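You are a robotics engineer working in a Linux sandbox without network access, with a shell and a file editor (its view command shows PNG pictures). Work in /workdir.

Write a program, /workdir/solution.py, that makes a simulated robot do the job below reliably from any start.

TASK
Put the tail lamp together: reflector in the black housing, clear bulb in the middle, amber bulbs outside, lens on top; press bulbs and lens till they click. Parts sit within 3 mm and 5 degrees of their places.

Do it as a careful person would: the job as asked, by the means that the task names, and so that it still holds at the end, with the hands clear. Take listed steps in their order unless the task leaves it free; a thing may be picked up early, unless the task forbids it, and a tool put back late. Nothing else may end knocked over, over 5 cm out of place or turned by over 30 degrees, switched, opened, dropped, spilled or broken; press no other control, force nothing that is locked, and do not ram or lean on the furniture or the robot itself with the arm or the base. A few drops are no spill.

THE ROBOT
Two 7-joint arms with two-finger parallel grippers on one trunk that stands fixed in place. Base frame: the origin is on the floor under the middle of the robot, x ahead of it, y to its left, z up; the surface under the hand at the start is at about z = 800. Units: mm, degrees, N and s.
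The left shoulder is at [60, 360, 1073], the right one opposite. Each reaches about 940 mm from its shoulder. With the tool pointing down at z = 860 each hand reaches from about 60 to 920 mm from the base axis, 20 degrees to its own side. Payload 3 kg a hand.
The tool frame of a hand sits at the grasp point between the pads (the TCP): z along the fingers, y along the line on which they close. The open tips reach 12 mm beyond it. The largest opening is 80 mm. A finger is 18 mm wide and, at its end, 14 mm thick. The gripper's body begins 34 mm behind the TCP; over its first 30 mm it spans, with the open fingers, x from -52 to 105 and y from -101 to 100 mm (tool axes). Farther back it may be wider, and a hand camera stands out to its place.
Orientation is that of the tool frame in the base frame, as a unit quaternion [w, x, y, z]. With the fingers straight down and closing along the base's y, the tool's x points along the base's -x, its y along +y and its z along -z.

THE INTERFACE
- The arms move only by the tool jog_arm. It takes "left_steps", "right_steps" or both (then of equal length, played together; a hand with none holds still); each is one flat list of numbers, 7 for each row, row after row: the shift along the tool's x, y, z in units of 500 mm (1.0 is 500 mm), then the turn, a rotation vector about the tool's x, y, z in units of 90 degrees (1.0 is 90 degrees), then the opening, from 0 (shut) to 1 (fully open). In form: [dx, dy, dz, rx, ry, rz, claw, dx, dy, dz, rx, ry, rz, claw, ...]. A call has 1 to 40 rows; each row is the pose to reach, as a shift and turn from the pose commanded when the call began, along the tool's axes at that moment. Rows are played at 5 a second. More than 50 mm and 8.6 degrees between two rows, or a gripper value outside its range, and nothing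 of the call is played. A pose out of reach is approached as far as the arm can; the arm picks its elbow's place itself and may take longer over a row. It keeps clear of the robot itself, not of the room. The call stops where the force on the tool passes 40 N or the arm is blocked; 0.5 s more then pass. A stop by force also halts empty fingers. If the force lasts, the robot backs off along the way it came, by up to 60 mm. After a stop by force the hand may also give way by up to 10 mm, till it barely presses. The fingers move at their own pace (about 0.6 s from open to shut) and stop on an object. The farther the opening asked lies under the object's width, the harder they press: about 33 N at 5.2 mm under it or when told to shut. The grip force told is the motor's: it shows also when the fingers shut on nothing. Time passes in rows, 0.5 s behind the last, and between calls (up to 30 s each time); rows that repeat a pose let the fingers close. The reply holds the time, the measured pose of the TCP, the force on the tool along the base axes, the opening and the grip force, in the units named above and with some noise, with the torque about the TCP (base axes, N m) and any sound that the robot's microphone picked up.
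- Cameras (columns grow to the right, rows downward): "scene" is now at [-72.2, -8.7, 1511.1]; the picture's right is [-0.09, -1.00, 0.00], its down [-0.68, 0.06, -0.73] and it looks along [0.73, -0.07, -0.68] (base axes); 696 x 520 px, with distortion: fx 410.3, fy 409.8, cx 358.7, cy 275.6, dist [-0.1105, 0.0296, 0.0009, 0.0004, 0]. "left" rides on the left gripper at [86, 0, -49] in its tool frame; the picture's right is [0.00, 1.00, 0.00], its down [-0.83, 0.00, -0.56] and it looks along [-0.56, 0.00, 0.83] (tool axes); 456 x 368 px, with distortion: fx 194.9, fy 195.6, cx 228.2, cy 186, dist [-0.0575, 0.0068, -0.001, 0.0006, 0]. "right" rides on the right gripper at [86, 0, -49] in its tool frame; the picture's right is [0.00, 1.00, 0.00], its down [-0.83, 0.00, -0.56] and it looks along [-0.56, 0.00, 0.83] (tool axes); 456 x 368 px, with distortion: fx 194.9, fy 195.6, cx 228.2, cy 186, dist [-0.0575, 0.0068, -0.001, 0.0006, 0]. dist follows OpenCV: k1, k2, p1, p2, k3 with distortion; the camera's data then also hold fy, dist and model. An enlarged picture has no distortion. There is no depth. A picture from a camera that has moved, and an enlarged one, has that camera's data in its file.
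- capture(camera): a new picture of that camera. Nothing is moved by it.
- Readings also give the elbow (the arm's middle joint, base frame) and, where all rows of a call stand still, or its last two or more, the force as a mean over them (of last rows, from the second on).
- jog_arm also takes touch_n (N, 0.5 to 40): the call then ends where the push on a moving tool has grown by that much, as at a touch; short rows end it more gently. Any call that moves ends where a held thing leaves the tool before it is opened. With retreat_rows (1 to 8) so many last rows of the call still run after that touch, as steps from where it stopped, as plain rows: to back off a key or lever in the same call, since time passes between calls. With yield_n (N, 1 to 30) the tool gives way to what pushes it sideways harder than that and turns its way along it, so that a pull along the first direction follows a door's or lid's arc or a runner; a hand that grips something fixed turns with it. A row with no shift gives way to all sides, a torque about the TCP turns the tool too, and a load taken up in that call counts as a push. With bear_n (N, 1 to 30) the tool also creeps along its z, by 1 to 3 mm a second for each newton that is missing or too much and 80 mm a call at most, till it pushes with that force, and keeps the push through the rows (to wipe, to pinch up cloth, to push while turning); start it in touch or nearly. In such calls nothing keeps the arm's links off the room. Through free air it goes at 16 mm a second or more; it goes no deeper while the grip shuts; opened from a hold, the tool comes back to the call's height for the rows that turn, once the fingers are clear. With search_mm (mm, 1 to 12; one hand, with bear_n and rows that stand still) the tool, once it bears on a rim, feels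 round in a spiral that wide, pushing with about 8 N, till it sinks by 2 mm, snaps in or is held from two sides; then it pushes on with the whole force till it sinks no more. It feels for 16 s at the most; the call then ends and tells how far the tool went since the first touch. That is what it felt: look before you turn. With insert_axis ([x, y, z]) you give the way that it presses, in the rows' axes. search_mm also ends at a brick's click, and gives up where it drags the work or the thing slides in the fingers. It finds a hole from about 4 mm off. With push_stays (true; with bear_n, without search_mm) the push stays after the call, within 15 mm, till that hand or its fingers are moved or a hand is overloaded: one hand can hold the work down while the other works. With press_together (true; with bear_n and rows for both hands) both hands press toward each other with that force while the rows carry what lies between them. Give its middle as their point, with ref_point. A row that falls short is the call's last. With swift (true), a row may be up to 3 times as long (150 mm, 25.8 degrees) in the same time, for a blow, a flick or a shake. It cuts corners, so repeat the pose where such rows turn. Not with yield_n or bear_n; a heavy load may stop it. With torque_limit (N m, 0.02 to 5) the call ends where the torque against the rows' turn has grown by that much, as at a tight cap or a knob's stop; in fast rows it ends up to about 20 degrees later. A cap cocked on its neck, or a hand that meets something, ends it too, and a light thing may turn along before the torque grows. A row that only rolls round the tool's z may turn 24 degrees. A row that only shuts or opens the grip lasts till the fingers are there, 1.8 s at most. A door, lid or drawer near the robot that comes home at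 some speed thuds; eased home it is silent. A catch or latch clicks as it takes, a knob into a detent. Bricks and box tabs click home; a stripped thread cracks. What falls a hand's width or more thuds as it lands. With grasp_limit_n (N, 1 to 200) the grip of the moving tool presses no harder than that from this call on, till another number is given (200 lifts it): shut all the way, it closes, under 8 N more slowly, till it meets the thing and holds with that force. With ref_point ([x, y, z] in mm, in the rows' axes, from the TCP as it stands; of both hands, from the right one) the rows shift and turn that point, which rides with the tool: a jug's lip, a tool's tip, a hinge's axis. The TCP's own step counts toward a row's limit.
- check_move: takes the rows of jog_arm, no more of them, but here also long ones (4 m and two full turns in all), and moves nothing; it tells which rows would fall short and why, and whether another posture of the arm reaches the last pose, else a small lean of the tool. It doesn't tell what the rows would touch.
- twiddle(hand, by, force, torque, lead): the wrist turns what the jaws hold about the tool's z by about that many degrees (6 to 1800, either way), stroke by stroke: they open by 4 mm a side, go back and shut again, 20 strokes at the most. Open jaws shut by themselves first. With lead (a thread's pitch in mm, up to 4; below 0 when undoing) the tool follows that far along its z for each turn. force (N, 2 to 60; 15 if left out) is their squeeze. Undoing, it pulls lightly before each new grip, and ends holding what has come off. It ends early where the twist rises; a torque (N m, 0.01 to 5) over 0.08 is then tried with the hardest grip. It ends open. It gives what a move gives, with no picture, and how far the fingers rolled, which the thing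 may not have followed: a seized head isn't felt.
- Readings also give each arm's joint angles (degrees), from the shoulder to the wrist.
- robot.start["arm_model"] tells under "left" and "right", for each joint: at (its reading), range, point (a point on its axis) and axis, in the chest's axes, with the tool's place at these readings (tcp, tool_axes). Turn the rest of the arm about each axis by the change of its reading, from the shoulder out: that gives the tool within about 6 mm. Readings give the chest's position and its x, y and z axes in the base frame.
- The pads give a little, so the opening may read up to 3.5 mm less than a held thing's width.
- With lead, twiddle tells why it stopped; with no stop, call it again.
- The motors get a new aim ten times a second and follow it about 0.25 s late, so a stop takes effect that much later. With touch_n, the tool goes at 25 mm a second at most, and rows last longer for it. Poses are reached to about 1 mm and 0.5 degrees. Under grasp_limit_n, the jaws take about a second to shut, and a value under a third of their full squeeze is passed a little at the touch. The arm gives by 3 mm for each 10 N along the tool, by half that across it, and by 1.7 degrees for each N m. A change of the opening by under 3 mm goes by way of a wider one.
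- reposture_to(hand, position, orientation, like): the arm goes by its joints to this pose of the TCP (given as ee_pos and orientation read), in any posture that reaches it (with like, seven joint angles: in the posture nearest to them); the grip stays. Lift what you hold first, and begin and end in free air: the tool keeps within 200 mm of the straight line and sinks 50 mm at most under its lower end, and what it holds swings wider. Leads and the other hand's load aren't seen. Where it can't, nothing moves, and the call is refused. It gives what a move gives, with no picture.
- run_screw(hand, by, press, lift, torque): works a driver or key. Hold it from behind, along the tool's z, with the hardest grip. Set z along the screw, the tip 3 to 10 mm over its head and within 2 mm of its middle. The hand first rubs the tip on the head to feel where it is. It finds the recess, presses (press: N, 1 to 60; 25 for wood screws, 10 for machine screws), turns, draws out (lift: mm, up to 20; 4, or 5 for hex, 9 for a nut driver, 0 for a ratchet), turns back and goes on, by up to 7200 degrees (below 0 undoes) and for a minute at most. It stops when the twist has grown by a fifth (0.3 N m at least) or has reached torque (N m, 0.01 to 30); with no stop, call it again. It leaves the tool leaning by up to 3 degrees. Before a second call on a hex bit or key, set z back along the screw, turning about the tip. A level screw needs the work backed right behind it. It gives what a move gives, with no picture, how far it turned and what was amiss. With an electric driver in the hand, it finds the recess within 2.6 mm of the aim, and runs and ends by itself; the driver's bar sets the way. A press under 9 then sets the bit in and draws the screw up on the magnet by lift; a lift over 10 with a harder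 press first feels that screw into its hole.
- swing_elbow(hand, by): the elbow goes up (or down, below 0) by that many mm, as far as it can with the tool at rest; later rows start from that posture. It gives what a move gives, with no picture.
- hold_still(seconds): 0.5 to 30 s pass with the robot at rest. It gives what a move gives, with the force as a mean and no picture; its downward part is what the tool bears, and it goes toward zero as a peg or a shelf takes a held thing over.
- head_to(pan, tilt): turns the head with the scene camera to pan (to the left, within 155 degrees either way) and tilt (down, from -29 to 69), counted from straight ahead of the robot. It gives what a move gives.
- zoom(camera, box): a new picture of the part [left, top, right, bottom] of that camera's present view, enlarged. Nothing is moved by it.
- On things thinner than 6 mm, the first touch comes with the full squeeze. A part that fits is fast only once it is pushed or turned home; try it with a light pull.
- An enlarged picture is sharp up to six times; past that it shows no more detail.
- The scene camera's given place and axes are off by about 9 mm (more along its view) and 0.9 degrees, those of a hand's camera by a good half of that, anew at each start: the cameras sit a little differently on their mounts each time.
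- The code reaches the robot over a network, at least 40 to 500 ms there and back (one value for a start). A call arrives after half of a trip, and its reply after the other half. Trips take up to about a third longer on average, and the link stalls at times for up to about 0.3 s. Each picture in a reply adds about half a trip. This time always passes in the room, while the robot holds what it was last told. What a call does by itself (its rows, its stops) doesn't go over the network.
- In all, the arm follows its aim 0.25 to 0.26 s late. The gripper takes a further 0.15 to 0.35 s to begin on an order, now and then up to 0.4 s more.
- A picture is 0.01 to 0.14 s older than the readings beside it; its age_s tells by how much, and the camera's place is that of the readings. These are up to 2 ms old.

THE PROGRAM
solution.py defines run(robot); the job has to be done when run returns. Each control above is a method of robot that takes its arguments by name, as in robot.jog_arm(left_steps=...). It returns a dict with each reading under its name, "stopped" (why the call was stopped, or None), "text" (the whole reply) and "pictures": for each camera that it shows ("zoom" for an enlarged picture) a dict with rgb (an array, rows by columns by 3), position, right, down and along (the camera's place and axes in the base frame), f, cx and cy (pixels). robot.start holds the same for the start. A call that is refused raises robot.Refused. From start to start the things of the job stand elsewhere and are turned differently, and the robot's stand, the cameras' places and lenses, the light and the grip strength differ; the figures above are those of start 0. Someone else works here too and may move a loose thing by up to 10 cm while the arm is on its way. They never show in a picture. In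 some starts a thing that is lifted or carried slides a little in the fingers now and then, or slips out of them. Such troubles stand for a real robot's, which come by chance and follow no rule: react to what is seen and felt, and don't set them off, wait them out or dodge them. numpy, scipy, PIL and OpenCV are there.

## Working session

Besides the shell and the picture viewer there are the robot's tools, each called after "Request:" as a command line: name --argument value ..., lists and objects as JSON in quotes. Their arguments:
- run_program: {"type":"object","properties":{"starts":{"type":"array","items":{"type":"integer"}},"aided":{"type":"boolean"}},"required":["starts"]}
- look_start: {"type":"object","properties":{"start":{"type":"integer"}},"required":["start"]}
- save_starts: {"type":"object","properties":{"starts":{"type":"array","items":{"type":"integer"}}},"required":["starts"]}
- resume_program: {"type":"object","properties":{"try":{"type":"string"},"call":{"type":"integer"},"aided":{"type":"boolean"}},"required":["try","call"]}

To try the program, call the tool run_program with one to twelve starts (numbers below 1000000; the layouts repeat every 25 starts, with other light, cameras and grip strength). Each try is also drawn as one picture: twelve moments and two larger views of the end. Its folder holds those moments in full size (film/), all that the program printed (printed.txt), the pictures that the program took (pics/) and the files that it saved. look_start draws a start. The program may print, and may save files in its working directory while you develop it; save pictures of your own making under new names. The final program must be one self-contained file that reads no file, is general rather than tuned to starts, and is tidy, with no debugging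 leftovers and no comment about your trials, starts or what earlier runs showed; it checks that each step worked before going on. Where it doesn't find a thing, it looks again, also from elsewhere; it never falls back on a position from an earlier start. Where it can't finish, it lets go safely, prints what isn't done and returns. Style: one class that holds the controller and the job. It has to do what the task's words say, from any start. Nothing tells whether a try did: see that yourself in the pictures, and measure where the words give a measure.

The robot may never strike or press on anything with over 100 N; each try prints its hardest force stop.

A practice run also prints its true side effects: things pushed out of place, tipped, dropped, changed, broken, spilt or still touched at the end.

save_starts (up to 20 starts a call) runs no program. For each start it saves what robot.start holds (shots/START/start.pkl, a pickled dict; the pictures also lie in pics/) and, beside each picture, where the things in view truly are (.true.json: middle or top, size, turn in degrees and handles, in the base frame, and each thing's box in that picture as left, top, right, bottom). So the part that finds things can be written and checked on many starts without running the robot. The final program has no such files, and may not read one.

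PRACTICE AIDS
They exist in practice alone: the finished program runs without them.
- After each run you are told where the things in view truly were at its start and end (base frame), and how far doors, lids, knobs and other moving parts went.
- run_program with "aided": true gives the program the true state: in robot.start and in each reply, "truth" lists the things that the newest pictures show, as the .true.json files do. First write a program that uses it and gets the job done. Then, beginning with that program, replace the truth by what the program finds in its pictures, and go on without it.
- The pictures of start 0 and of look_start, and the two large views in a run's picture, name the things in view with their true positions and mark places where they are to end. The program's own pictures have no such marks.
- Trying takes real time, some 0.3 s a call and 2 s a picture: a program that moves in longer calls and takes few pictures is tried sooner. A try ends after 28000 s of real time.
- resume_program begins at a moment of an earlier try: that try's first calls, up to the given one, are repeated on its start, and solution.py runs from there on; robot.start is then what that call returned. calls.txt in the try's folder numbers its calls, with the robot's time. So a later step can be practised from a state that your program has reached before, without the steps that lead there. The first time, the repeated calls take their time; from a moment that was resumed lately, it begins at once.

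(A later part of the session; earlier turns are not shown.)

View /tmp/a.png

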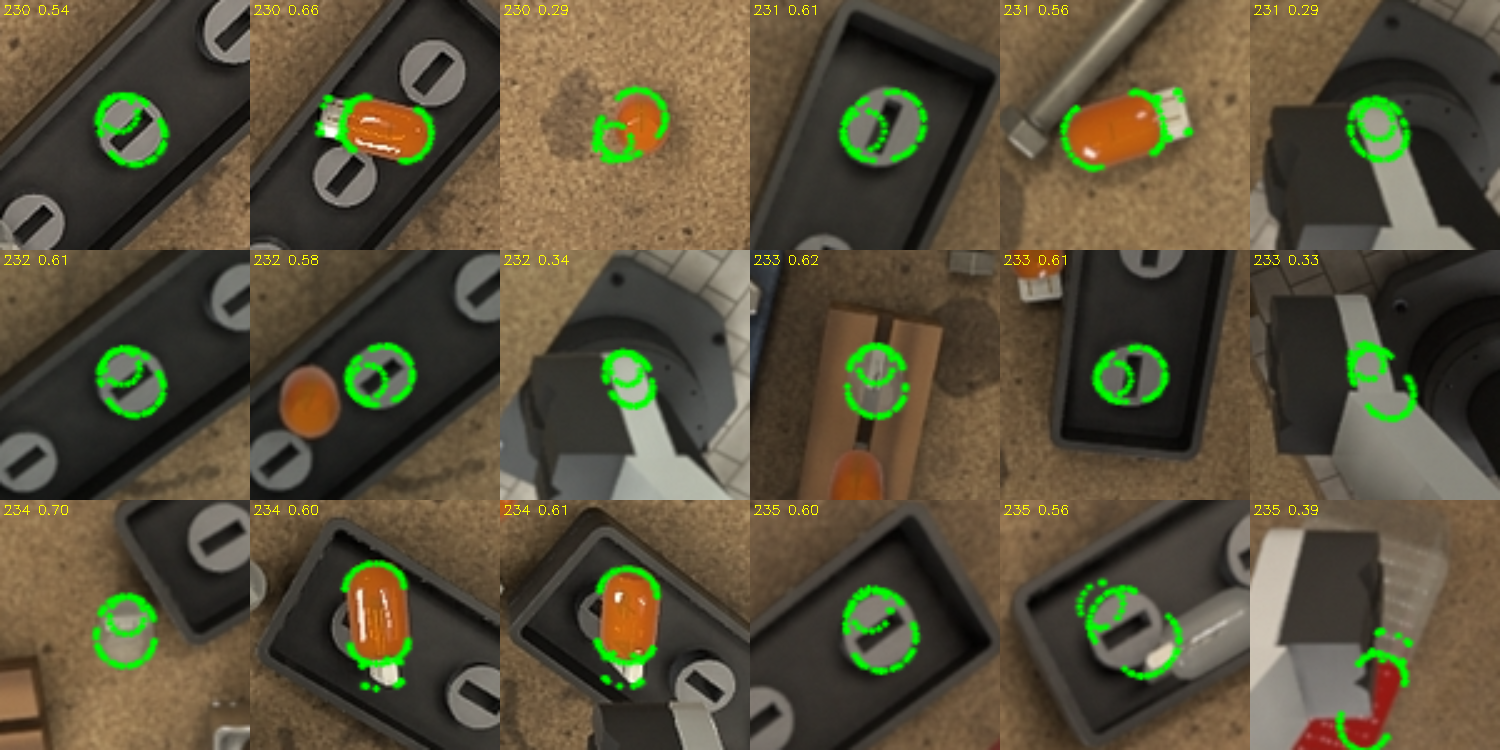

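```bash
cd /workdir; ls; ls src; wc -l src/*.py; cat build.sh; cat src/lamp.py
```

```text
__pycache__
base.py
build.sh
cal.py
ds.py
gold.pkl
gold.py
gold2.pkl
goldz.pkl
mont.py
mounts.pkl
objview.py
off.py
pics
reach.py
retry.py
runs
shots
solution.py
src
start0
sum.py
t1.py
t10.py
t11.py
t12.py
t2.py
t20.py
t3.py
t4.py
t5.py
t6.py
t7.py
t8.py
t9.py
views.py
vt.py
aided.py
dev.py
exp1.py
exp2.py
exp3.py
exp4.py
exp5.py
exp6.py
exp7.py
lamp.py
lamp_v1.py
lamp_v2.py
lamp_v3.py
vision.py
   280 src/aided.py
    71 src/dev.py
    29 src/exp1.py
    44 src/exp2.py
    39 src/exp3.py
     9 src/exp4.py
    16 src/exp5.py
    19 src/exp6.py
    30 src/exp7.py
   833 src/lamp.py
   795 src/lamp_v1.py
   826 src/lamp_v2.py
   825 src/lamp_v3.py
   174 src/vision.py
  3990 total
#!/bin/sh
cd /workdir; cat src/lamp.py src/dev.py > solution.py; python -m py_compile solution.py
"""Puts the tail lamp together: reflector, three bulbs and lens go into the black housing.

Parts are found by matching outlines of their edges to the pictures. A part's pose is (p, R): the
middle of its foot, and its axes with x along its length and z up. A hand's stance is the array
(x, y, z, yaw, pitch, roll) of its TCP. Units are mm, degrees and N.
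"""
import itertools

import cv2
import numpy as np
from scipy.optimize import least_squares
from scipy.spatial.transform import Rotation

HANDS = ("left", "right")
SIDE = {"left": 1, "right": -1}
UP = np.array([0.0, 0.0, 1.0])
TABLE = 800.0
REACH = 698.0      # longest usable stretch between shoulder and wrist
CARRY = 64.0       # height of a carried part's foot above the table
CLEAR = 900.0      # height at which the empty hand passes over everything
FLOOR = 8.0        # height of the housing's floor, on which the reflector sits

# width: between the jaws; grip: their force; hold: height of the TCP over the foot; tall: the part's height.
# Heights of the foot: rest, where it is picked; entry, as it meets the lamp; guided, down to which
# the hand takes it; seat, in the finished lamp.
BULB = dict(width=20, grip=15, hold=35, tall=41, rest=10, entry=17, guided=12.3, seat=8)
PARTS = {
    "reflector": dict(width=49, grip=20, hold=24, tall=26, rest=0, entry=24, guided=13.5, seat=FLOOR),
    "lens": dict(width=58, grip=20, hold=21, tall=31, rest=0, entry=34, guided=24, seat=24),
    "clear": BULB,
    "amber": BULB,
}
BULBS = ("clear", "amber")
SURE = dict(housing=0.45, reflector=0.42, lens=0.28, clear=0.47, amber=0.2, slot=0.35, through_lens=0.17)
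# Turn, pitch, distance and side step of the looks that calibrate a hand's camera.
LOOKS = ((10, 5, 280, 0), (10, 5, 220, 90), (10, 5, 220, -90), (120, -20, 170, 0), (120, -20, 280, 130),
         (120, -20, 280, -130), (185, -30, 280, 0), (185, -30, 170, 0))
NUDGES = ((0, 0), (0, 0), (0, 1), (0, -1), (1, 0), (-1, 0), (1, 1), (-1, -1), (1, -1), (-1, 1))

# How the inside of an edge differs from its outside, as weights on log(red, green, blue).
BRIGHT = np.array([1.0, 1.0, 1.0]) / 3
GREY = np.array([-1.0, 0.0, 1.0])
RED = np.array([0.6, -0.6, 0.0])
AMBER = np.array([1.5, -1.1, 0.35])
TINT = dict(clear=GREY + BRIGHT, amber=AMBER, fallen_clear=GREY + BRIGHT, fallen_amber=AMBER)


def spin(degrees):
    return Rotation.from_euler("z", degrees, degrees=True).as_matrix()


def heading(R):
    return np.degrees(np.arctan2(-R[0, 1], R[1, 1]))


def wrap(angle, period=180):
    return (angle + period / 2) % period - period / 2


def unit(v):
    return v / np.linalg.norm(v)


def apart(a, b):
    return np.linalg.norm(a[:2] - b[:2])


def circle(count):
    angles = np.arange(count) * 2 * np.pi / count
    return np.c_[np.cos(angles), np.sin(angles), np.zeros(count)]


def tool_axes(yaw, pitch, roll=0):
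    """Fingers down, turned by yaw; a positive pitch leans them away from the camera's side."""
    return Rotation.from_euler("yxz", [180 - pitch, roll, yaw], degrees=True).as_matrix()


def stance(p, R, near):
    """The stance of a tool at p with axes R; its yaw is the turn nearest to `near`."""
    lean, roll, yaw = Rotation.from_matrix(R).as_euler("yxz", degrees=True)
    return np.r_[p, near + wrap(yaw - near, 360), wrap(180 - lean, 360), roll]


def offset_by(start, way):
    return start + np.r_[way, 0, 0, 0]


class TailLampJob:
    def __init__(self, robot):
        self.robot = robot
        self.now = robot.start
        self.sounds = []
        self.aim = {}
        self.claw = {}
        self.shoulder = {}
        self.camera = {}
        for hand in HANDS:
            self.aim[hand] = stance(*self.pose(hand), 0)
            self.claw[hand] = min(1.0, self.now[hand + "_opening"] / 80)
            self.shoulder[hand] = np.add(self.now["chest position"], self.now["arm_model"][hand]["point"][0])
            p, R = self.pose(hand)
            view = self.as_view(self.now["pictures"][hand], np.zeros(6))
            self.camera[hand] = dict(view, eye=R.T @ (view["eye"] - p), axes=R.T @ view["axes"])
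        self.mount = {}
        self.table = dict(left=TABLE, right=TABLE, scene=TABLE)
        self.skew = np.zeros(3)
        self.shapes = self.make_shapes()
        self.hand = "right"
        self.pan = None
        self.held = None
        self.fallen = None
        self.snags = []
        self.known = {}
        self.fitted = []

    # ---- Moving

    def pose(self, hand):
        w, x, y, z = self.now[hand + "_orientation"]
        return np.array(self.now[hand + "_ee_pos"], float), Rotation.from_quat([x, y, z, w]).as_matrix()

    def jog(self, rows, **options):
        self.now = self.robot.jog_arm(**{self.hand + "_steps": [float(v) for row in rows for v in row]}, **options)
        self.sounds += [sound for sound in ("pop", "snap") if sound in str(self.now.get("heard"))]
        return not self.now["stopped"] and not any("out of reach" in key for key in self.now)

    def move(self, path, step=40.0, **options):
        """Takes the working hand to a stance, or through several; tells whether it got there."""
        hand = self.hand
        path = np.vstack([self.aim[hand], path])
        ways = np.diff(path, axis=0)
        lengths = np.maximum(np.linalg.norm(ways[:, :3], axis=1) / step, np.linalg.norm(ways[:, 3:], axis=1) / min(7.5, 1.5 * step))
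        marks = np.r_[0, np.cumsum(lengths)]
        count = max(1, int(np.ceil(marks[-1])))
        stances = np.column_stack([np.interp(np.arange(1, count + 1) * marks[-1] / count, marks, column) for column in path.T])
        for leg in np.array_split(stances, (count + 21) // 22):
            start = self.aim[hand]
            back = tool_axes(*start[3:]).T
            rows = [[*(back @ (q - start)[:3] / 500), *(Rotation.from_matrix(back @ tool_axes(*q[3:])).as_rotvec(degrees=True) / 90),
                     self.claw[hand]] for q in leg]
            if not self.jog(rows + rows[-1:], **options):
                self.aim[hand] = stance(*self.pose(hand), (start[3] + leg[-1, 3]) / 2)
                return False
            self.aim[hand] = leg[-1]
        return True

    def lift(self, height, **options):
        return self.move(offset_by(self.aim[self.hand], height * UP), **options)

    def settle(self, goal, **options):
        """Moves, then works off the error that the play in the joints leaves."""
        for _ in range(5):
            if not self.move(goal, **options):
                return False
            error = stance(*self.pose(self.hand), goal[3]) - goal
            if np.linalg.norm(error[:2]) < 0.45 and abs(error[2]) < 0.8 and abs(error[3]) < 0.3:
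                break
            self.aim[self.hand] = goal + 0.6 * error
        return True

    def jaws(self, width, **options):
        self.claw[self.hand] = min(1.0, width / 80)
        self.jog([[0] * 6 + [self.claw[self.hand]]], **options)

    def rise(self, height=CLEAR):
        below = height - self.aim[self.hand][2]
        return below < 3 or self.lift(below, step=15)

    def travel(self, goal, step=40.0):
        """Goes to a stance in free air, drawing the arm in wherever it would be overstretched."""
        if not self.rise(min(CLEAR, goal[2])):
            return False
        path = np.linspace(self.aim[self.hand], goal, 25)[1:]
        for q in path:
            inward = unit((self.shoulder[self.hand] - q[:3]) * [1, 1, 0])
            while self.stretch(self.hand, q[:3], *q[3:]) > REACH + 4:
                q[:3] += 2 * inward
        arrived = self.move(path, step)
        self.aim[self.hand] = stance(*self.pose(self.hand), self.aim[self.hand][3])
        return arrived

    def park(self):
        self.rise(CLEAR + 30)
        self.travel(np.array([380, 400 * SIDE[self.hand], 1090, 0, 0, 0]))

    def use(self, hand):
        if hand != self.hand:
            self.park()
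            self.hand = hand
        if hand not in self.mount:
            self.calibrate()

    def bearing(self, hand, p):
        way = p - self.shoulder[hand]
        return np.degrees(np.arctan2(way[1], way[0]))

    def stretch(self, hand, p, *angles):
        """Distance that the upper arm and forearm must span for this stance."""
        along = tool_axes(*angles)[:, 2]
        span = self.shoulder[hand] - (p - 207 * along)
        return np.hypot(np.linalg.norm(np.cross(span, along)) - 88, span @ along)

    # ---- Outlines of the parts

    @staticmethod
    def edges(points, normals, colour, breadth):
        """Rows of point, outward normal, colour step and the widest gap at which the step shows."""
        rows = np.empty((len(points), 10))
        rows[:, :3], rows[:, 3:6], rows[:, 6:9], rows[:, 9] = points, normals, colour, breadth
        return rows

    def make_shapes(self):
        def line(a, b, normal, colour, breadth, count):
            return self.edges(np.linspace(a, b, count), normal, colour, breadth)

        def frame(x, hx, hy, z, colour, breadth, corner, counts):
            lx, ly = hx - corner, hy - corner
            return np.vstack(
                [line((x - lx, s * hy, z), (x + lx, s * hy, z), (0, s, 0), colour, breadth, counts[0]) for s in (1, -1)]
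                + [line((x + s * hx, -ly, z), (x + s * hx, ly, z), (s, 0, 0), colour, breadth, counts[1]) for s in (1, -1)])

        def wire(a, b, across, colour, count):
            across = np.array(across)
            return np.vstack([line(a + s * across, b + s * across, s * unit(across), colour, 1, count) for s in (1, -1)])

        def stem(wedge, filament):
            return np.vstack([frame(0, 8.05, 2.5, 9.1, wedge, 1, 0.8, (10, 3)),
                              wire((-3.5, 0, 25.8), (3.5, 0, 25.8), (0, 0.5, 0), filament, 6)]
                             + [wire((s * 3.27, 0, 13.1), (s * 3.9, 0, 23.8), (0.35, 0, 0), filament, 5) for s in (1, -1)])

        cells = (-50, 0, 50)
        pale = GREY + 0.5 * BRIGHT
        arc = np.linspace(0, np.pi / 2, 10)
        profile = np.r_[np.c_[10 * np.sin(arc), 14.6 - 7.2 * np.cos(arc)], np.c_[10 * np.sin(arc), 32.5 + 8.6 * np.cos(arc)]]
        return dict(
            housing=np.vstack([frame(0, 80, 29.1, 23.7, GREY - 0.3 * BRIGHT, 9, 7, (14, 6)),
                               frame(0, 75.8, 24.9, 23.7, -BRIGHT, 2.5, 4, (14, 6))]
                              + [self.edges(12.15 * circle(16) + (x, 0, 17.1), circle(16), BRIGHT, 9) for x in cells]
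                              + [frame(x, 8, 2.55, 17.1, -BRIGHT, 2.5, 1.5, (4, 2)) for x in cells]),
            slot=frame(0, 8, 2.55, 17.1, -BRIGHT, 2.5, 1.2, (8, 4)),
            reflector=np.vstack([frame(0, 75.55, 24.55, 26, GREY + 0.3 * BRIGHT, 9, 4, (20, 10))]
                                + [frame(x, 23.2, 22.35, 26, -BRIGHT, 2.5, 6, (5, 6)) for x in cells]),
            lens=np.vstack([frame(0, 27.4, 28.4, 31, RED, 9, 3, (10, 14))]
                           + [line((s * 32, t * 28.9, 31), (s * 72, t * 28.9, 31), (0, t, 0), pale, 9, 7)
                              for s in (1, -1) for t in (1, -1)]
                           + [line((s * 79.8, -21, 31), (s * 79.8, 21, 31), (s, 0, 0), pale, 9, 7) for s in (1, -1)]),
            clear=stem(GREY + 2 * BRIGHT, -2 * BRIGHT),
            amber=stem((-4, 2, 0), (-3, 0, 0)),
            glass=np.vstack([radius * circle(48) + z * UP for radius, z in profile]),
            wedge=np.vstack([6.5 * circle(16) + z * UP for z in (0, 7)]))

    def contour(self, body, eye, colour, count):
        """The edge that a rounded body shows from `eye`."""
        points = self.shapes[body]
        sight = unit(25 * UP - eye)
        across = unit(np.cross(sight, [0.6, 0.8, 0.01]))
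        normals = circle(count)[:, :2] @ [across, np.cross(sight, across)]
        rays = (points - eye) / ((points - eye) @ sight)[:, None]
        return self.edges(points[np.argmax(rays @ normals.T, 0)], normals, colour, 9)

    def outline(self, kind, eye):
        """The edges of a part that show from `eye`, all in the part's own axes."""
        if kind in TINT:
            rest = self.shapes[kind] if kind in BULBS else self.contour("wedge", eye, GREY + BRIGHT, 16)
            return np.vstack([rest, self.contour("glass", eye, TINT[kind], 40)])
        rows = self.shapes[kind]
        if kind == "lens":
            rows = rows.copy()
            wall_shows = ((eye - rows[:, :3]) * rows[:, 3:6]).sum(1) > 0
            on_wall = (rows[:, 3] == 0) | (abs(rows[:, 0]) > 70)
            rows[wall_shows & on_wall, 2] = 0
        return rows

    # ---- Pictures and matching

    @staticmethod
    def as_view(picture, mount):
        """A picture with its camera's place corrected by `mount` (shift and turn in camera axes)."""
        axes = Rotation.from_matrix(np.column_stack([picture["right"], picture["down"], picture["along"]])).as_matrix()
        return dict(rgb=picture["rgb"], f=picture["f"], centre=np.array([picture["cx"], picture["cy"]]), logs={},
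                    eye=picture["position"] + axes @ mount[:3], picture=picture,
                    axes=axes @ Rotation.from_rotvec(mount[3:], degrees=True).as_matrix())

    @staticmethod
    def project(view, points):
        q = (points - view["eye"]) @ view["axes"]
        return view["f"] * q[..., :2] / np.maximum(q[..., 2:], 1) + view["centre"]

    @staticmethod
    def log_colours(view, blur):
        if blur not in view["logs"]:
            view["logs"][blur] = np.log(cv2.GaussianBlur(view["rgb"].astype(np.float32), (0, 0), blur) + 15)
        return view["logs"][blur]

    def picture(self, point, radius, camera=None):
        """An enlarged picture of the surroundings of a point, by default from the working hand."""
        camera = camera or self.hand
        whole = self.camera[camera]
        if camera in HANDS:
            p, R = self.pose(camera)
            whole = dict(whole, eye=p + R @ whole["eye"], axes=R @ whole["axes"])
        size = np.array(whole["rgb"].shape[1::-1])
        depth = max(20, (point - whole["eye"]) @ whole["axes"][:, 2])
        half = size * np.clip(whole["f"] * radius / depth / size[1], 0.1, 0.5)
        middle = np.clip(self.project(whole, point), half, size - half)
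        reply = self.robot.zoom(camera=camera, box=[int(v) for v in np.r_[middle - half, middle + half]])
< truncated lines 376-605 >
                _, p, R = self.match(view, kind, p, R, (3, 3, 24 if first else 3), (0, 0, 1), gap=1.5, lift=unit(view["eye"] - p))[0]
                points = self.shapes[kind][:, :3]
                R = spin(x[9] + wrap(heading(R) - x[9]))
                weight = np.linalg.norm(view["eye"] - p) / view["f"] / np.sqrt(len(points))
                sightings.append((picture, self.project(view, points @ R.T + p), weight))

            def errors(x):
                placed = points @ spin(x[9]).T + x[6:9]
                seen = [(self.project(self.as_view(picture, x[:6]), placed) - pixels).ravel() * weight for picture, pixels, weight in sightings]
                return np.concatenate(seen + [0.15 * np.r_[x[:6], x[8] - height] / [4, 4, 8, 0.4, 0.4, 0.4, 1]])

            fit = least_squares(errors, x)
            x = fit.x
        return x, np.sqrt(2 * fit.cost / len(views))

    # ---- Picking

    @staticmethod
    def grasp_point(kind, p, R, yaw, pitch):
        """Where the TCP takes a part: so high that the fingertips stay above the lamp while it is guided in."""
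        tips = p + (PARTS[kind]["hold"] - 12 + 9 * abs(np.sin(np.radians(pitch)))) * R[:, 2]
        return tips - 12 * tool_axes(yaw, pitch)[:, 2]

    def strain(self, hand, p, yaw, pitch, tops):
        """How far a pose lies beyond the arm's reach or the wrist's turn, or dips the gripper's body onto `tops`."""
        stretch = max(self.stretch(hand, p + z * UP, yaw, pitch) for z in (0, 50))
        turn = SIDE[hand] * (yaw - self.bearing(hand, p))
        q = (tops - p) @ tool_axes(yaw, pitch)
        under = (q[:, 0] > -60) & (q[:, 0] < 113) & (abs(q[:, 1]) < 108)
        dip = np.max(-30 - q[under, 2], initial=0)
        return max(0, stretch - 680) + 5 * max(0, stretch - REACH) + 5 * max(0, -195 - turn, turn - 105) + 3 * dip

    def plan(self, kind, offset):
        """Hand, yaw and pitch of the grip that suits both the part's place and its seat."""
        (source, S), (target, T) = self.known[kind], self.socket(offset)
        target = target + PARTS[kind]["guided"] * UP
        tops = [self.socket(o)[0] + 49 * UP for k, o in self.fitted if k in BULBS]
        if "amber" in self.known:
            p, row = self.known["clear" if kind == "clear" else "amber"]
            tops += [p + 44 * n * row[:, 0] + 41 * UP for n in range(-2, 3)]
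        tops = np.reshape(tops, (-1, 3))
        options = []
        for hand in HANDS:
            if kind in BULBS:
                facing = wrap(heading(S) + 90) - 180 * SIDE[hand]
                grips = [(facing + off, pitch, 0.2 * abs(off) + abs(pitch + 24)) for off in range(-40, 41, 5) for pitch in range(-35, -10, 5)]
            else:
                grips = [(wrap(heading(S)) + half, pitch, abs(pitch)) for half in (-180, 0, 180) for pitch in (0, 10, -10, -20)]
            for yaw, pitch, cost in grips:
                cost += 8 * (hand != self.hand)
                cost += 15 * sum(np.exp(-(wrap(yaw - y, 360) / 20) ** 2 - ((pitch - t) / 6) ** 2) for y, t in self.snags)
                cost += 2 * self.strain(hand, self.grasp_point(kind, source, S, yaw, pitch), yaw, pitch, tops)
                for half in (0,) if kind in BULBS else (-180, 0, 180):
                    end = yaw + wrap(heading(T) - heading(S)) + half
                    strain = self.strain(hand, self.grasp_point(kind, target, T, end, pitch), end, pitch, tops)
                    options.append((cost + 2 * strain + 0.05 * abs(end - yaw) + 0.03 * abs(end + 90 * SIDE[hand]), hand, yaw, pitch, end))
        return min(options)[1:]

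    def approach(self, kind, yaw, pitch, along):
        """Lowers the open jaws round a part, looking on the way; False if it is not where it was."""
        for height, play in ((70, 12), (30, 3), (0, 3)):
            p, R = self.known[kind]
            goal = np.r_[self.grasp_point(kind, p + along * R[:, 0], R, yaw, pitch) + height * UP, yaw, pitch, 0]
            if height == 70:
                self.travel(np.r_[goal[:2], max(CLEAR, goal[2]), goal[3:]])
            elif not (self.move(goal, step=20) if height else self.settle(goal, step=10, touch_n=4)):
                self.snags.append((yaw, pitch))
                return False
            if not self.measure(kind, *((65, 115) if kind not in BULBS else (50, 75) if height else (10, 35))):
                self.rise()
                self.search(kind)
                return False
            turned = wrap(heading(self.known[kind][1]) - heading(R))
            if apart(p, self.known[kind][0]) > play or (kind not in BULBS and abs(turned) > play):
                return False
            yaw += 0 if kind in BULBS else turned
        return True

    def pick(self, kind, offset):
        """Takes a part and notes how it sits in the hand."""
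        part = PARTS[kind]
        self.snags = []
            self.search(kind)
        for _ in range(12):
            hand, yaw, pitch, end = self.plan(kind, offset)
            self.use(hand)
            room, along = (10, 0) if kind in BULBS else ((16, 0), (7, 0), (7, 18), (7, -18))[len(self.snags) % 4]
            self.jaws(part["width"] + room)
            if self.approach(kind, yaw, pitch, along):
                self.jaws(0, grasp_limit_n=part["grip"])
                if abs(self.now[hand + "_opening"] - part["width"]) < 4 and self.measure(kind, 10, 35 if kind in BULBS else 115):
                    (p, R), (tcp, axes) = self.known[kind], self.pose(hand)
                    self.held = dict(kind=kind, p=axes.T @ (p - tcp), R=axes.T @ R, end=end, home=self.aim[hand])
                    self.fallen = None
                    return
                self.jaws(part["width"] + room)
            self.rise()
        raise RuntimeError(f"the {kind} part could not be picked")

    # ---- Carrying and fitting

    def held_pose(self):
        tcp, axes = self.pose(self.hand)
        return tcp + axes @ self.held["p"], axes @ self.held["R"]

    def holding(self):
        return self.now[self.hand + "_opening"] > PARTS[self.held["kind"]]["width"] - 5

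    def slid(self):
        """Looks at the held part and notes how it sits in the fingers now; tells whether it has slid."""
        kind = self.held["kind"]
        p, R = self.held_pose()
        tcp, tool = self.pose(self.hand)
        axes = spin(heading(tool))
        view = self.picture(p + 20 * UP, 32 if kind in BULBS else 110)
        stayed = self.match(view, kind, p, R, (1, 2, 0), gap=0.6, axes=axes)[0]
        if kind in BULBS:
            _, q, Q = self.match(view, kind, p, R, (8, 2, 10), gap=1.5, axes=axes)[0]
            moved = self.match(view, kind, q, Q, (3, 1, 3), (0, 11, 40), gap=0.8, axes=axes)[0]
        else:
            moved = self.match(view, kind, p, R, (12, 2, 10), (0, 8, 2), axes=axes)[0]
        slid = moved[0] > stayed[0] + 0.06
        _, q, Q = moved if slid else stayed
        self.held.update(p=tool.T @ (q - tcp), R=tool.T @ Q)
        return slid

    def stance_for(self, offset, height, nudge=(0, 0)):
        """The stance that puts the held part's foot at a height over its place in the lamp."""
        p, R = self.socket(offset)
        end = self.held["end"]
        options = [stance(p + R @ np.r_[nudge, height] - axes @ self.held["p"], axes, end)
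                   for axes in (R @ self.held["R"].T, spin(180) @ R @ self.held["R"].T)]
        return min(options, key=lambda option: abs(option[3] - end))

    def sight_lamp(self, offset):
        """Measures the lamp past the held part until two looks agree."""
        bulb = self.held["kind"] in BULBS
        for attempt in range(8):
            before = self.known["lamp"][0]
            over = self.stance_for(offset, CARRY)
            ahead, aside, _ = spin(over[3]).T
            aside = aside * np.sign(aside @ (self.shoulder[self.hand] - over[:3]))
            wide = attempt in (3, 6)
            self.travel(offset_by(over, 150 * UP + 120 * aside if wide else 15 * ahead if bulb else 125 * aside + 40 * UP), step=25)
            if not self.holding():
                return
            if not self.measure("lamp", 135, 115 if attempt < 3 else 200):
                if attempt == 6:
                    self.search("lamp")
            elif apart(before, self.known["lamp"][0]) < 6 and not wide:
                return
        raise RuntimeError("the lamp was not found")

    def correct_lamp(self, kind, p, radius, reach, sure):
        """Corrects the lamp's place by one of its parts, looked at from close by."""
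        lamp, R = self.known["lamp"]
        score, q, _ = self.match(self.picture(p + 20 * UP, radius), kind, p, R, (reach, reach, 0), gap=1.2)[0]
        if score > sure:
            self.known["lamp"] = lamp + q - p, R

    def entered(self):
        part = PARTS[self.held["kind"]]
        height = self.held_pose()[0][2] - self.table[self.hand]
        return self.holding() and (self.clicked() or height < (part["entry"] + part["guided"]) / 2)

    def feel_in(self):
        """Circles the held part on the rim that it has met, bearing down lightly, so that it finds its way in."""
        start = self.aim[self.hand]
        spiral = np.tile(circle(8), (3, 1)) * np.linspace(0.8, 3, 24)[:, None]
        self.move([offset_by(start, way) for way in spiral] + [start], step=1, bear_n=2)
        self.aim[self.hand] = stance(*self.pose(self.hand), start[3])

    def lower_in(self, offset):
        """Carries the held part to the lamp and guides it into its place; tells whether that worked."""
        kind = self.held["kind"]
        part = PARTS[kind]
        for attempt, nudge in enumerate(NUDGES if kind in BULBS else NUDGES[:2]):
            self.sight_lamp(offset)
            if not self.holding():
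                return False
            if kind in BULBS:
                self.correct_lamp("slot", self.socket(offset)[0], 35, 2.5, SURE["slot"])
            if attempt or kind in BULBS:
                self.slid()
            if (self.move(self.stance_for(offset, CARRY), step=25)
                    and self.move(self.stance_for(offset, part["entry"] + 10), step=10, touch_n=4)
                    and self.holding() and (kind not in BULBS or self.in_place("lamp"))):
                if kind == "lens":
                    self.correct_lamp("reflector", self.socket(0)[0] + FLOOR * UP, 110, 5, SURE["through_lens"])
                self.slid()
                if self.settle(self.stance_for(offset, part["entry"] + 2.5, nudge), step=5, touch_n=4):
                    self.lift(self.stance_for(offset, part["guided"])[2] - self.aim[self.hand][2], step=1.5, touch_n=4)
                    if kind not in BULBS and self.holding() and not self.entered():
                        self.feel_in()
                    if self.entered():
                        return True
            if not self.holding():
                break
        return False

    def put_back(self):
        """Lowers the held part to where it was taken."""
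        home = self.held["home"]
        self.travel(offset_by(home, CARRY * UP), step=25)
        self.move(offset_by(home, 20 * UP), step=10, touch_n=4)
        self.settle(home, step=3, touch_n=3)

    def let_go(self):
        self.jaws(PARTS[self.held["kind"]]["width"] + 14)
        self.held = None

    def clicked(self):
        return self.sounds[-1:] == ["snap"]

    def press(self):
        """Pushes down in small steps until the click."""
        for _ in range(8):
            if self.clicked() or self.now[self.hand + "_wrist_force"][2] > 22:
                break
            self.lift(-1.5, step=0.75)

    def sits_in_lamp(self, kind, offset):
        """Looks whether a part stands upright in its place in the lamp."""
        p, R = self.socket(offset)
        yaw, pitch = self.aim[self.hand][3:5]
        seat = PARTS[kind]["seat"]
        if kind in BULBS:
            self.travel(np.r_[self.grasp_point(kind, p + 40 * UP, R, yaw, pitch), yaw, pitch, 0], step=15)
            self.measure("lamp", 10)
            p, R = self.socket(offset)
            score, q, Q = self.match(self.picture(p + 30 * UP, 40), kind, p + (seat + 2) * UP, R, (3, 3, 3), gap=1, axes=R)[0]
            return self.clicked() or score > SURE[kind] * 0.65
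        self.travel(np.r_[p + 125 * UP, yaw + wrap(heading(R) - yaw), pitch, 0], step=20)
        score, q, Q = self.match(self.picture(p + 30 * UP, 110), kind, p + seat * UP, R, (8, 8, 8), (6, 6, 4), axes=R)[0]
        if score < SURE[kind] or abs(q[2] - p[2] - seat) > 3 or Q[2, 2] < np.cos(np.radians(3)):
            return False
        self.known["lamp"] = q, spin(heading(Q))
        return True

    def press_home(self, kind, offset):
        """Presses a bulb or the lens down with the shut fingertips; tells whether it has clicked."""
        for _ in range(3):
            if self.clicked():
                break
            self.jaws(0)
            angles = self.aim[self.hand][3:]
            top = self.socket(offset)[0] + (PARTS[kind]["seat"] + PARTS[kind]["tall"]) * UP
            self.settle(np.r_[top - 3 * UP - 22 * tool_axes(*angles)[:, 2], angles], step=10, touch_n=4)
            if not self.lift(-10, step=1.5, touch_n=3):
                self.press()
            self.lift(20, step=15)
        return self.clicked()

    def fit(self, kind, offset):
        """Brings one part into the lamp and checks that it sits there."""
        for _ in range(8):
            self.pick(kind, offset)
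            self.sounds = []
            if self.lower_in(offset):
                if kind == "lens":
                    self.press()
            elif self.holding():
                self.put_back()
            p, R = self.held_pose()
            self.let_go()
            near = apart(p, self.socket(offset)[0]) < 40
            if near and self.sits_in_lamp(kind, offset) and (kind == "reflector" or self.press_home(kind, offset)):
                self.fitted.append((kind, offset))
                return
            self.fallen, self.known[kind] = kind, (p, spin(heading(R)))
            self.search(kind)
        raise RuntimeError(f"the {kind} part does not stay in the lamp")

    def run(self):
        steps = (("reflector", 0), ("clear", 0), ("amber", -50), ("amber", 50), ("lens", 0))
        try:
            for self.hand in HANDS:
                self.park()
            for thing in ("lamp", "reflector", "amber", "clear", "lens"):
                self.search(thing)
            self.use("right")
            for kind, offset in steps:
                self.fit(kind, offset)
        except (RuntimeError, self.robot.Refused) as trouble:
            print(f"Stopped: {trouble}. Not fitted:", ", ".join(kind for kind, _ in steps[len(self.fitted):]))
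            if self.held:
                if self.holding():
                    self.put_back()
                self.let_go()
        else:
            print("The tail lamp is together.")
        self.park()


def run(robot):
    TailLampJob(robot).run()
```

```bash
cd /workdir; sed -n 278,480p src/lamp.py
```

```text
        """A picture with its camera's place corrected by `mount` (shift and turn in camera axes)."""
        axes = Rotation.from_matrix(np.column_stack([picture["right"], picture["down"], picture["along"]])).as_matrix()
        return dict(rgb=picture["rgb"], f=picture["f"], centre=np.array([picture["cx"], picture["cy"]]), logs={},
                    eye=picture["position"] + axes @ mount[:3], picture=picture,
                    axes=axes @ Rotation.from_rotvec(mount[3:], degrees=True).as_matrix())

    @staticmethod
    def project(view, points):
        q = (points - view["eye"]) @ view["axes"]
        return view["f"] * q[..., :2] / np.maximum(q[..., 2:], 1) + view["centre"]

    @staticmethod
    def log_colours(view, blur):
        if blur not in view["logs"]:
            view["logs"][blur] = np.log(cv2.GaussianBlur(view["rgb"].astype(np.float32), (0, 0), blur) + 15)
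        return view["logs"][blur]

    def picture(self, point, radius, camera=None):
        """An enlarged picture of the surroundings of a point, by default from the working hand."""
        camera = camera or self.hand
        whole = self.camera[camera]
        if camera in HANDS:
            p, R = self.pose(camera)
            whole = dict(whole, eye=p + R @ whole["eye"], axes=R @ whole["axes"])
        size = np.array(whole["rgb"].shape[1::-1])
        depth = max(20, (point - whole["eye"]) @ whole["axes"][:, 2])
        half = size * np.clip(whole["f"] * radius / depth / size[1], 0.1, 0.5)
        middle = np.clip(self.project(whole, point), half, size - half)
        reply = self.robot.zoom(camera=camera, box=[int(v) for v in np.r_[middle - half, middle + half]])
        return dict(self.as_view(reply["pictures"]["zoom"], self.mount.get(camera, np.zeros(6))), camera=camera)

    def agreement(self, view, kind, p, R, shifts, gap):
        """For each shift of the pose: how well the colours step across the edges, from -1 to 1."""
        pixel = np.linalg.norm(view["eye"] - p) / view["f"]
        gap = max(gap, 0.8 * pixel)
        rows = self.outline(kind, (view["eye"] - p) @ R)
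        rows = rows[rows[:, 9] >= min(gap, rows[:, 9].max())]
        colours = self.log_colours(view, round(max(0.6, 0.5 * gap / pixel) * 3) / 3)
        moved = (shifts @ view["axes"]).astype(np.float32)[:, None]
        sides = []
        for offset in (-gap, gap):
            points = (rows[:, :3] + offset * rows[:, 3:6]) @ R.T + p
            q = ((points - view["eye"]) @ view["axes"]).astype(np.float32) + moved
            pixels = q[..., :2] * (np.float32(view["f"]) / np.maximum(q[..., 2:], 1)) + view["centre"].astype(np.float32)
            sides.append(cv2.remap(colours, pixels, None, cv2.INTER_LINEAR, borderValue=(np.nan,) * 3))
        step = np.nan_to_num(np.einsum("nmc,mc->nm", sides[0] - sides[1], rows[:, 6:9].astype(np.float32)))
        return (step / (abs(step) + 0.15)).mean(1)

    def match(self, view, kind, p, R, reach, turn=(0, 0, 0), gap=2.0, tries=1, axes=np.eye(3), lift=UP, also=()):
        """The best poses within `reach` along and `turn` about the axes, as (score, p, R), best first.

        A grid of mesh `gap` gives the seeds, which then climb. The third shift runs along `lift`.
        Further views of the same thing may be given in `also`.
        """
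        limits = np.r_[reach, turn].astype(float)
        scale = np.r_[1.0, 1, 1, (7, 7, 7) if kind in TINT else (2, 1, 1)]
        slide = np.column_stack([axes[:, 0], axes[:, 1], lift])

        def place(x):
            return p + slide @ x[:3], axes @ Rotation.from_euler("xyz", x[3:], degrees=True).as_matrix() @ axes.T @ R

        def rate(ticks, mesh):
            shifts, turns = np.array(list(itertools.product(*ticks[:3]))), np.array(list(itertools.product(*ticks[3:])))
            middle = shifts.mean(0)
            table = np.mean([[self.agreement(v, kind, *place(np.r_[middle, t]), (shifts - middle) @ slide.T, mesh) for t in turns]
                             for v in (view, *also)], 0)
            return np.c_[shifts, turns[table.argmax(0)]], table.max(0)

        seeds, rough = rate([np.linspace(-l, l, 2 * int(np.ceil(l / s / gap)) + 1) for l, s in zip(limits, scale)], gap)
        found = []
        for _ in range(tries):
            x, step = seeds[rough.argmax()], 0.6 * gap
            rough[np.linalg.norm(seeds[:, :3] - x[:3], axis=1) < 15] = -1
            for _ in range(40):
                ticks = [np.clip(c + step * s * np.array([0, -1, 1]), -l, l) if l else [0] for c, s, l in zip(x, scale, limits)]
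                near, scores = rate(ticks, np.clip(2 * step, 0.4, gap))
                if np.allclose(x, near[scores.argmax()]):
                    step /= 2
                x = near[scores.argmax()]
                if step < 0.06:
                    break
            found.append((float(scores.max()), *place(x)))
        return sorted(found, key=lambda f: -f[0])

    def amber_spots(self, view, height):
        """Middles of the amber patches of about a bulb's size, taken to lie at this height."""
        r, g, b = np.moveaxis(self.log_colours(view, 0.7), -1, 0)
        mask = (r - g > 0.35) & (g - b > 0.4) & (r - b > 1.15)
        _, _, boxes, middles = cv2.connectedComponentsWithStats(mask.astype(np.uint8))
        spots = []
        for box, middle in zip(boxes[1:], middles[1:]):
            ray = view["axes"] @ np.r_[(middle - view["centre"]) / view["f"], 1]
            depth = (height - view["eye"][2]) / ray[2]
            if depth > 0 and 130 < box[4] * (depth / view["f"]) ** 2 < 1500:
                spots.append(view["eye"] + depth * ray)
        return spots

    # ---- Finding things

    def model(self, thing):
        """The outline that stands for a thing, and the height of its foot."""
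        if thing != "lamp":
            return thing, PARTS[thing]["rest"]
        return ("reflector", FLOOR) if self.fitted else ("housing", 0)

    def socket(self, offset):
        p, R = self.known["lamp"]
        return np.r_[(p + offset * R[:, 0])[:2], self.table[self.hand]], R

    def in_lamp(self, p, margin):
        return any(apart(p, self.socket(offset)[0]) < margin for kind, offset in self.fitted if kind in BULBS)

    def find_bulbs(self, view, kind, p, R, reach):
        """Upright bulbs of a kind that are not yet in the lamp, the likeliest first."""
        if kind == "amber":
            spots = [spot - 25 * UP for spot in self.amber_spots(view, p[2] + 25) if apart(spot, p) < 1.4 * reach + 5]
            found = [self.match(view, kind, spot, R, (8, 8, 0), gap=1)[0] for spot in spots]
        else:
            found = self.match(view, kind, p, R, (reach, reach, 0), gap=3, tries=1 + reach // 15)
        found = [self.match(view, kind, q, R, (2, 2, 0), (0, 0, 90), gap=0.8)[0] for _, q, _ in found]
        found = [f for f in found if f[0] > SURE[kind] and not self.in_lamp(f[1], 20)]
        return sorted(found, key=lambda f: apart(f[1], p) if kind == "amber" else -f[0])

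    def find_boxes(self, view, kind, p, R, reach):
        """Poses of the housing, the reflector or the lens, the likeliest first."""
        found = self.match(view, kind, p, R, (reach, reach, 0), (0, 0, 90), gap=6 if reach > 150 else 4.5, tries=5)
        if view["camera"] in self.mount:
            found += self.match(view, kind, p, R, (6, 6, 0), (0, 0, 4))
        else:
            # A camera that is not calibrated misjudges distances, and with them sizes.
            eye = view["eye"]
            depth = max(24, 0.06 * np.linalg.norm(eye - p))
            found = [self.match(view, kind, q, Q, (12, 12, depth), (0, 0, 3), gap=3, lift=unit(eye - q))[0] for _, q, Q in found]
            found = [(score, eye + (q - eye) * (p - eye)[2] / (q - eye)[2], Q) for score, q, Q in found]
        if kind == self.fallen and view["camera"] in self.mount and max(f[0] for f in found) < SURE[kind] + 0.13:
            # What has slipped may lie askew on something else.
            span = min(reach, 60)
            askew = self.match(view, kind, p + 24 * UP, R, (span, span, 24), (36, 18, 30), gap=6, tries=4, axes=R)
            found += [(score - 0.06, q, Q) for score, q, Q in askew]
        found = [f for f in found if f[0] > SURE[kind] * (0.65 if np.linalg.norm(f[1] - p) < 3 else 1)]
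        return sorted(found, key=lambda f: -f[0])

    def recognise(self, view, thing, p, R, reach):
        """The pose of a thing within `reach` of p, or None."""
        kind, rest = self.model(thing)
        find = self.find_bulbs if kind in BULBS else self.find_boxes
        found = find(view, kind, np.r_[p[:2], self.table[view["camera"]] + rest], spin(heading(R)), reach)
        if not found:
            return None
        _, q, Q = found[0]
        return q, Q if Q[:, 0] @ R[:, 0] > 0 else Q @ spin(180)

    def measure(self, thing, reach=65, radius=115):
        """Looks for a thing about its last known place from where the hand is, and notes its pose."""
        p, R = self.known[thing]
        seen = self.recognise(self.picture(p + 20 * UP, radius), thing, p, R, reach)
        if seen:
            self.known[thing] = seen
        return seen is not None

    def in_place(self, thing):
        """Whether a thing is seen where it was last found."""
        p, R = self.known[thing]
        seen = self.recognise(self.picture(p + 20 * UP, 115), thing, p, R, 10)
        return seen is not None and apart(seen[0], p) < 3

    def bulb_in_row(self, view, kind):
        """From afar: the amber bulb farthest to the right, or the clear one in line with the amber ones."""
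        spots = [p - 23 * UP for p in self.amber_spots(view, TABLE + 33)]
        spots = sorted((p for p in spots if 400 < p[0] < 1000 and not self.in_lamp(p + self.skew, 30)), key=lambda p: p[1])
        row = self.known.get("amber", (None, spin(90)))[1]
        if len(spots) > 1:
            row = spin(np.degrees(np.arctan2(*(spots[1] - spots[0])[1::-1])))
        if not spots or kind == "amber":
            return (spots[0], row) if spots else None
        middle = np.mean(spots[:2], 0)
        score, p, _ = self.match(self.picture(middle, 130, view["camera"]), kind, middle, row, (110, 6, 0), gap=3, tries=4, axes=row)[0]
        return (p, row) if score > 0.4 else None

    def survey(self, thing):
        """Looks over the table with the head's camera, from several directions if need be."""
        for pan, centre in ((-6, (680, -60)), (14, (680, 220)), (-26, (640, -360))):
            if pan != self.pan:
                self.pan, self.now = pan, self.robot.head_to(pan=pan, tilt=42)
                self.camera["scene"] = self.as_view(self.robot.capture(camera="scene")["pictures"]["scene"], np.zeros(6))
            view = self.picture(np.r_[centre, TABLE], 290, "scene")
            if thing in BULBS:
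                seen = self.bulb_in_row(view, thing)
            else:
                seen = self.recognise(view, thing, np.r_[centre, TABLE], self.known.get(thing, (None, spin(90)))[1], 330)
            if seen:
                self.known[thing] = (seen[0] + self.skew, seen[1])
                return True
        return False

    def look_from(self, point, turn, pitch, distance, aside=0):
        """Aims the hand's camera at a point, or beside it; with no turn, it looks away from the shoulder."""
        yaw = self.bearing(self.hand, point) - SIDE[self.hand] * turn
        camera = self.camera[self.hand]
        p = point - tool_axes(yaw, pitch) @ (camera["eye"] + camera["axes"] @ [aside, 0, distance])
        self.travel(np.r_[p[:2], max(p[2], CLEAR), yaw, pitch, 0])

    def search(self, thing):
```

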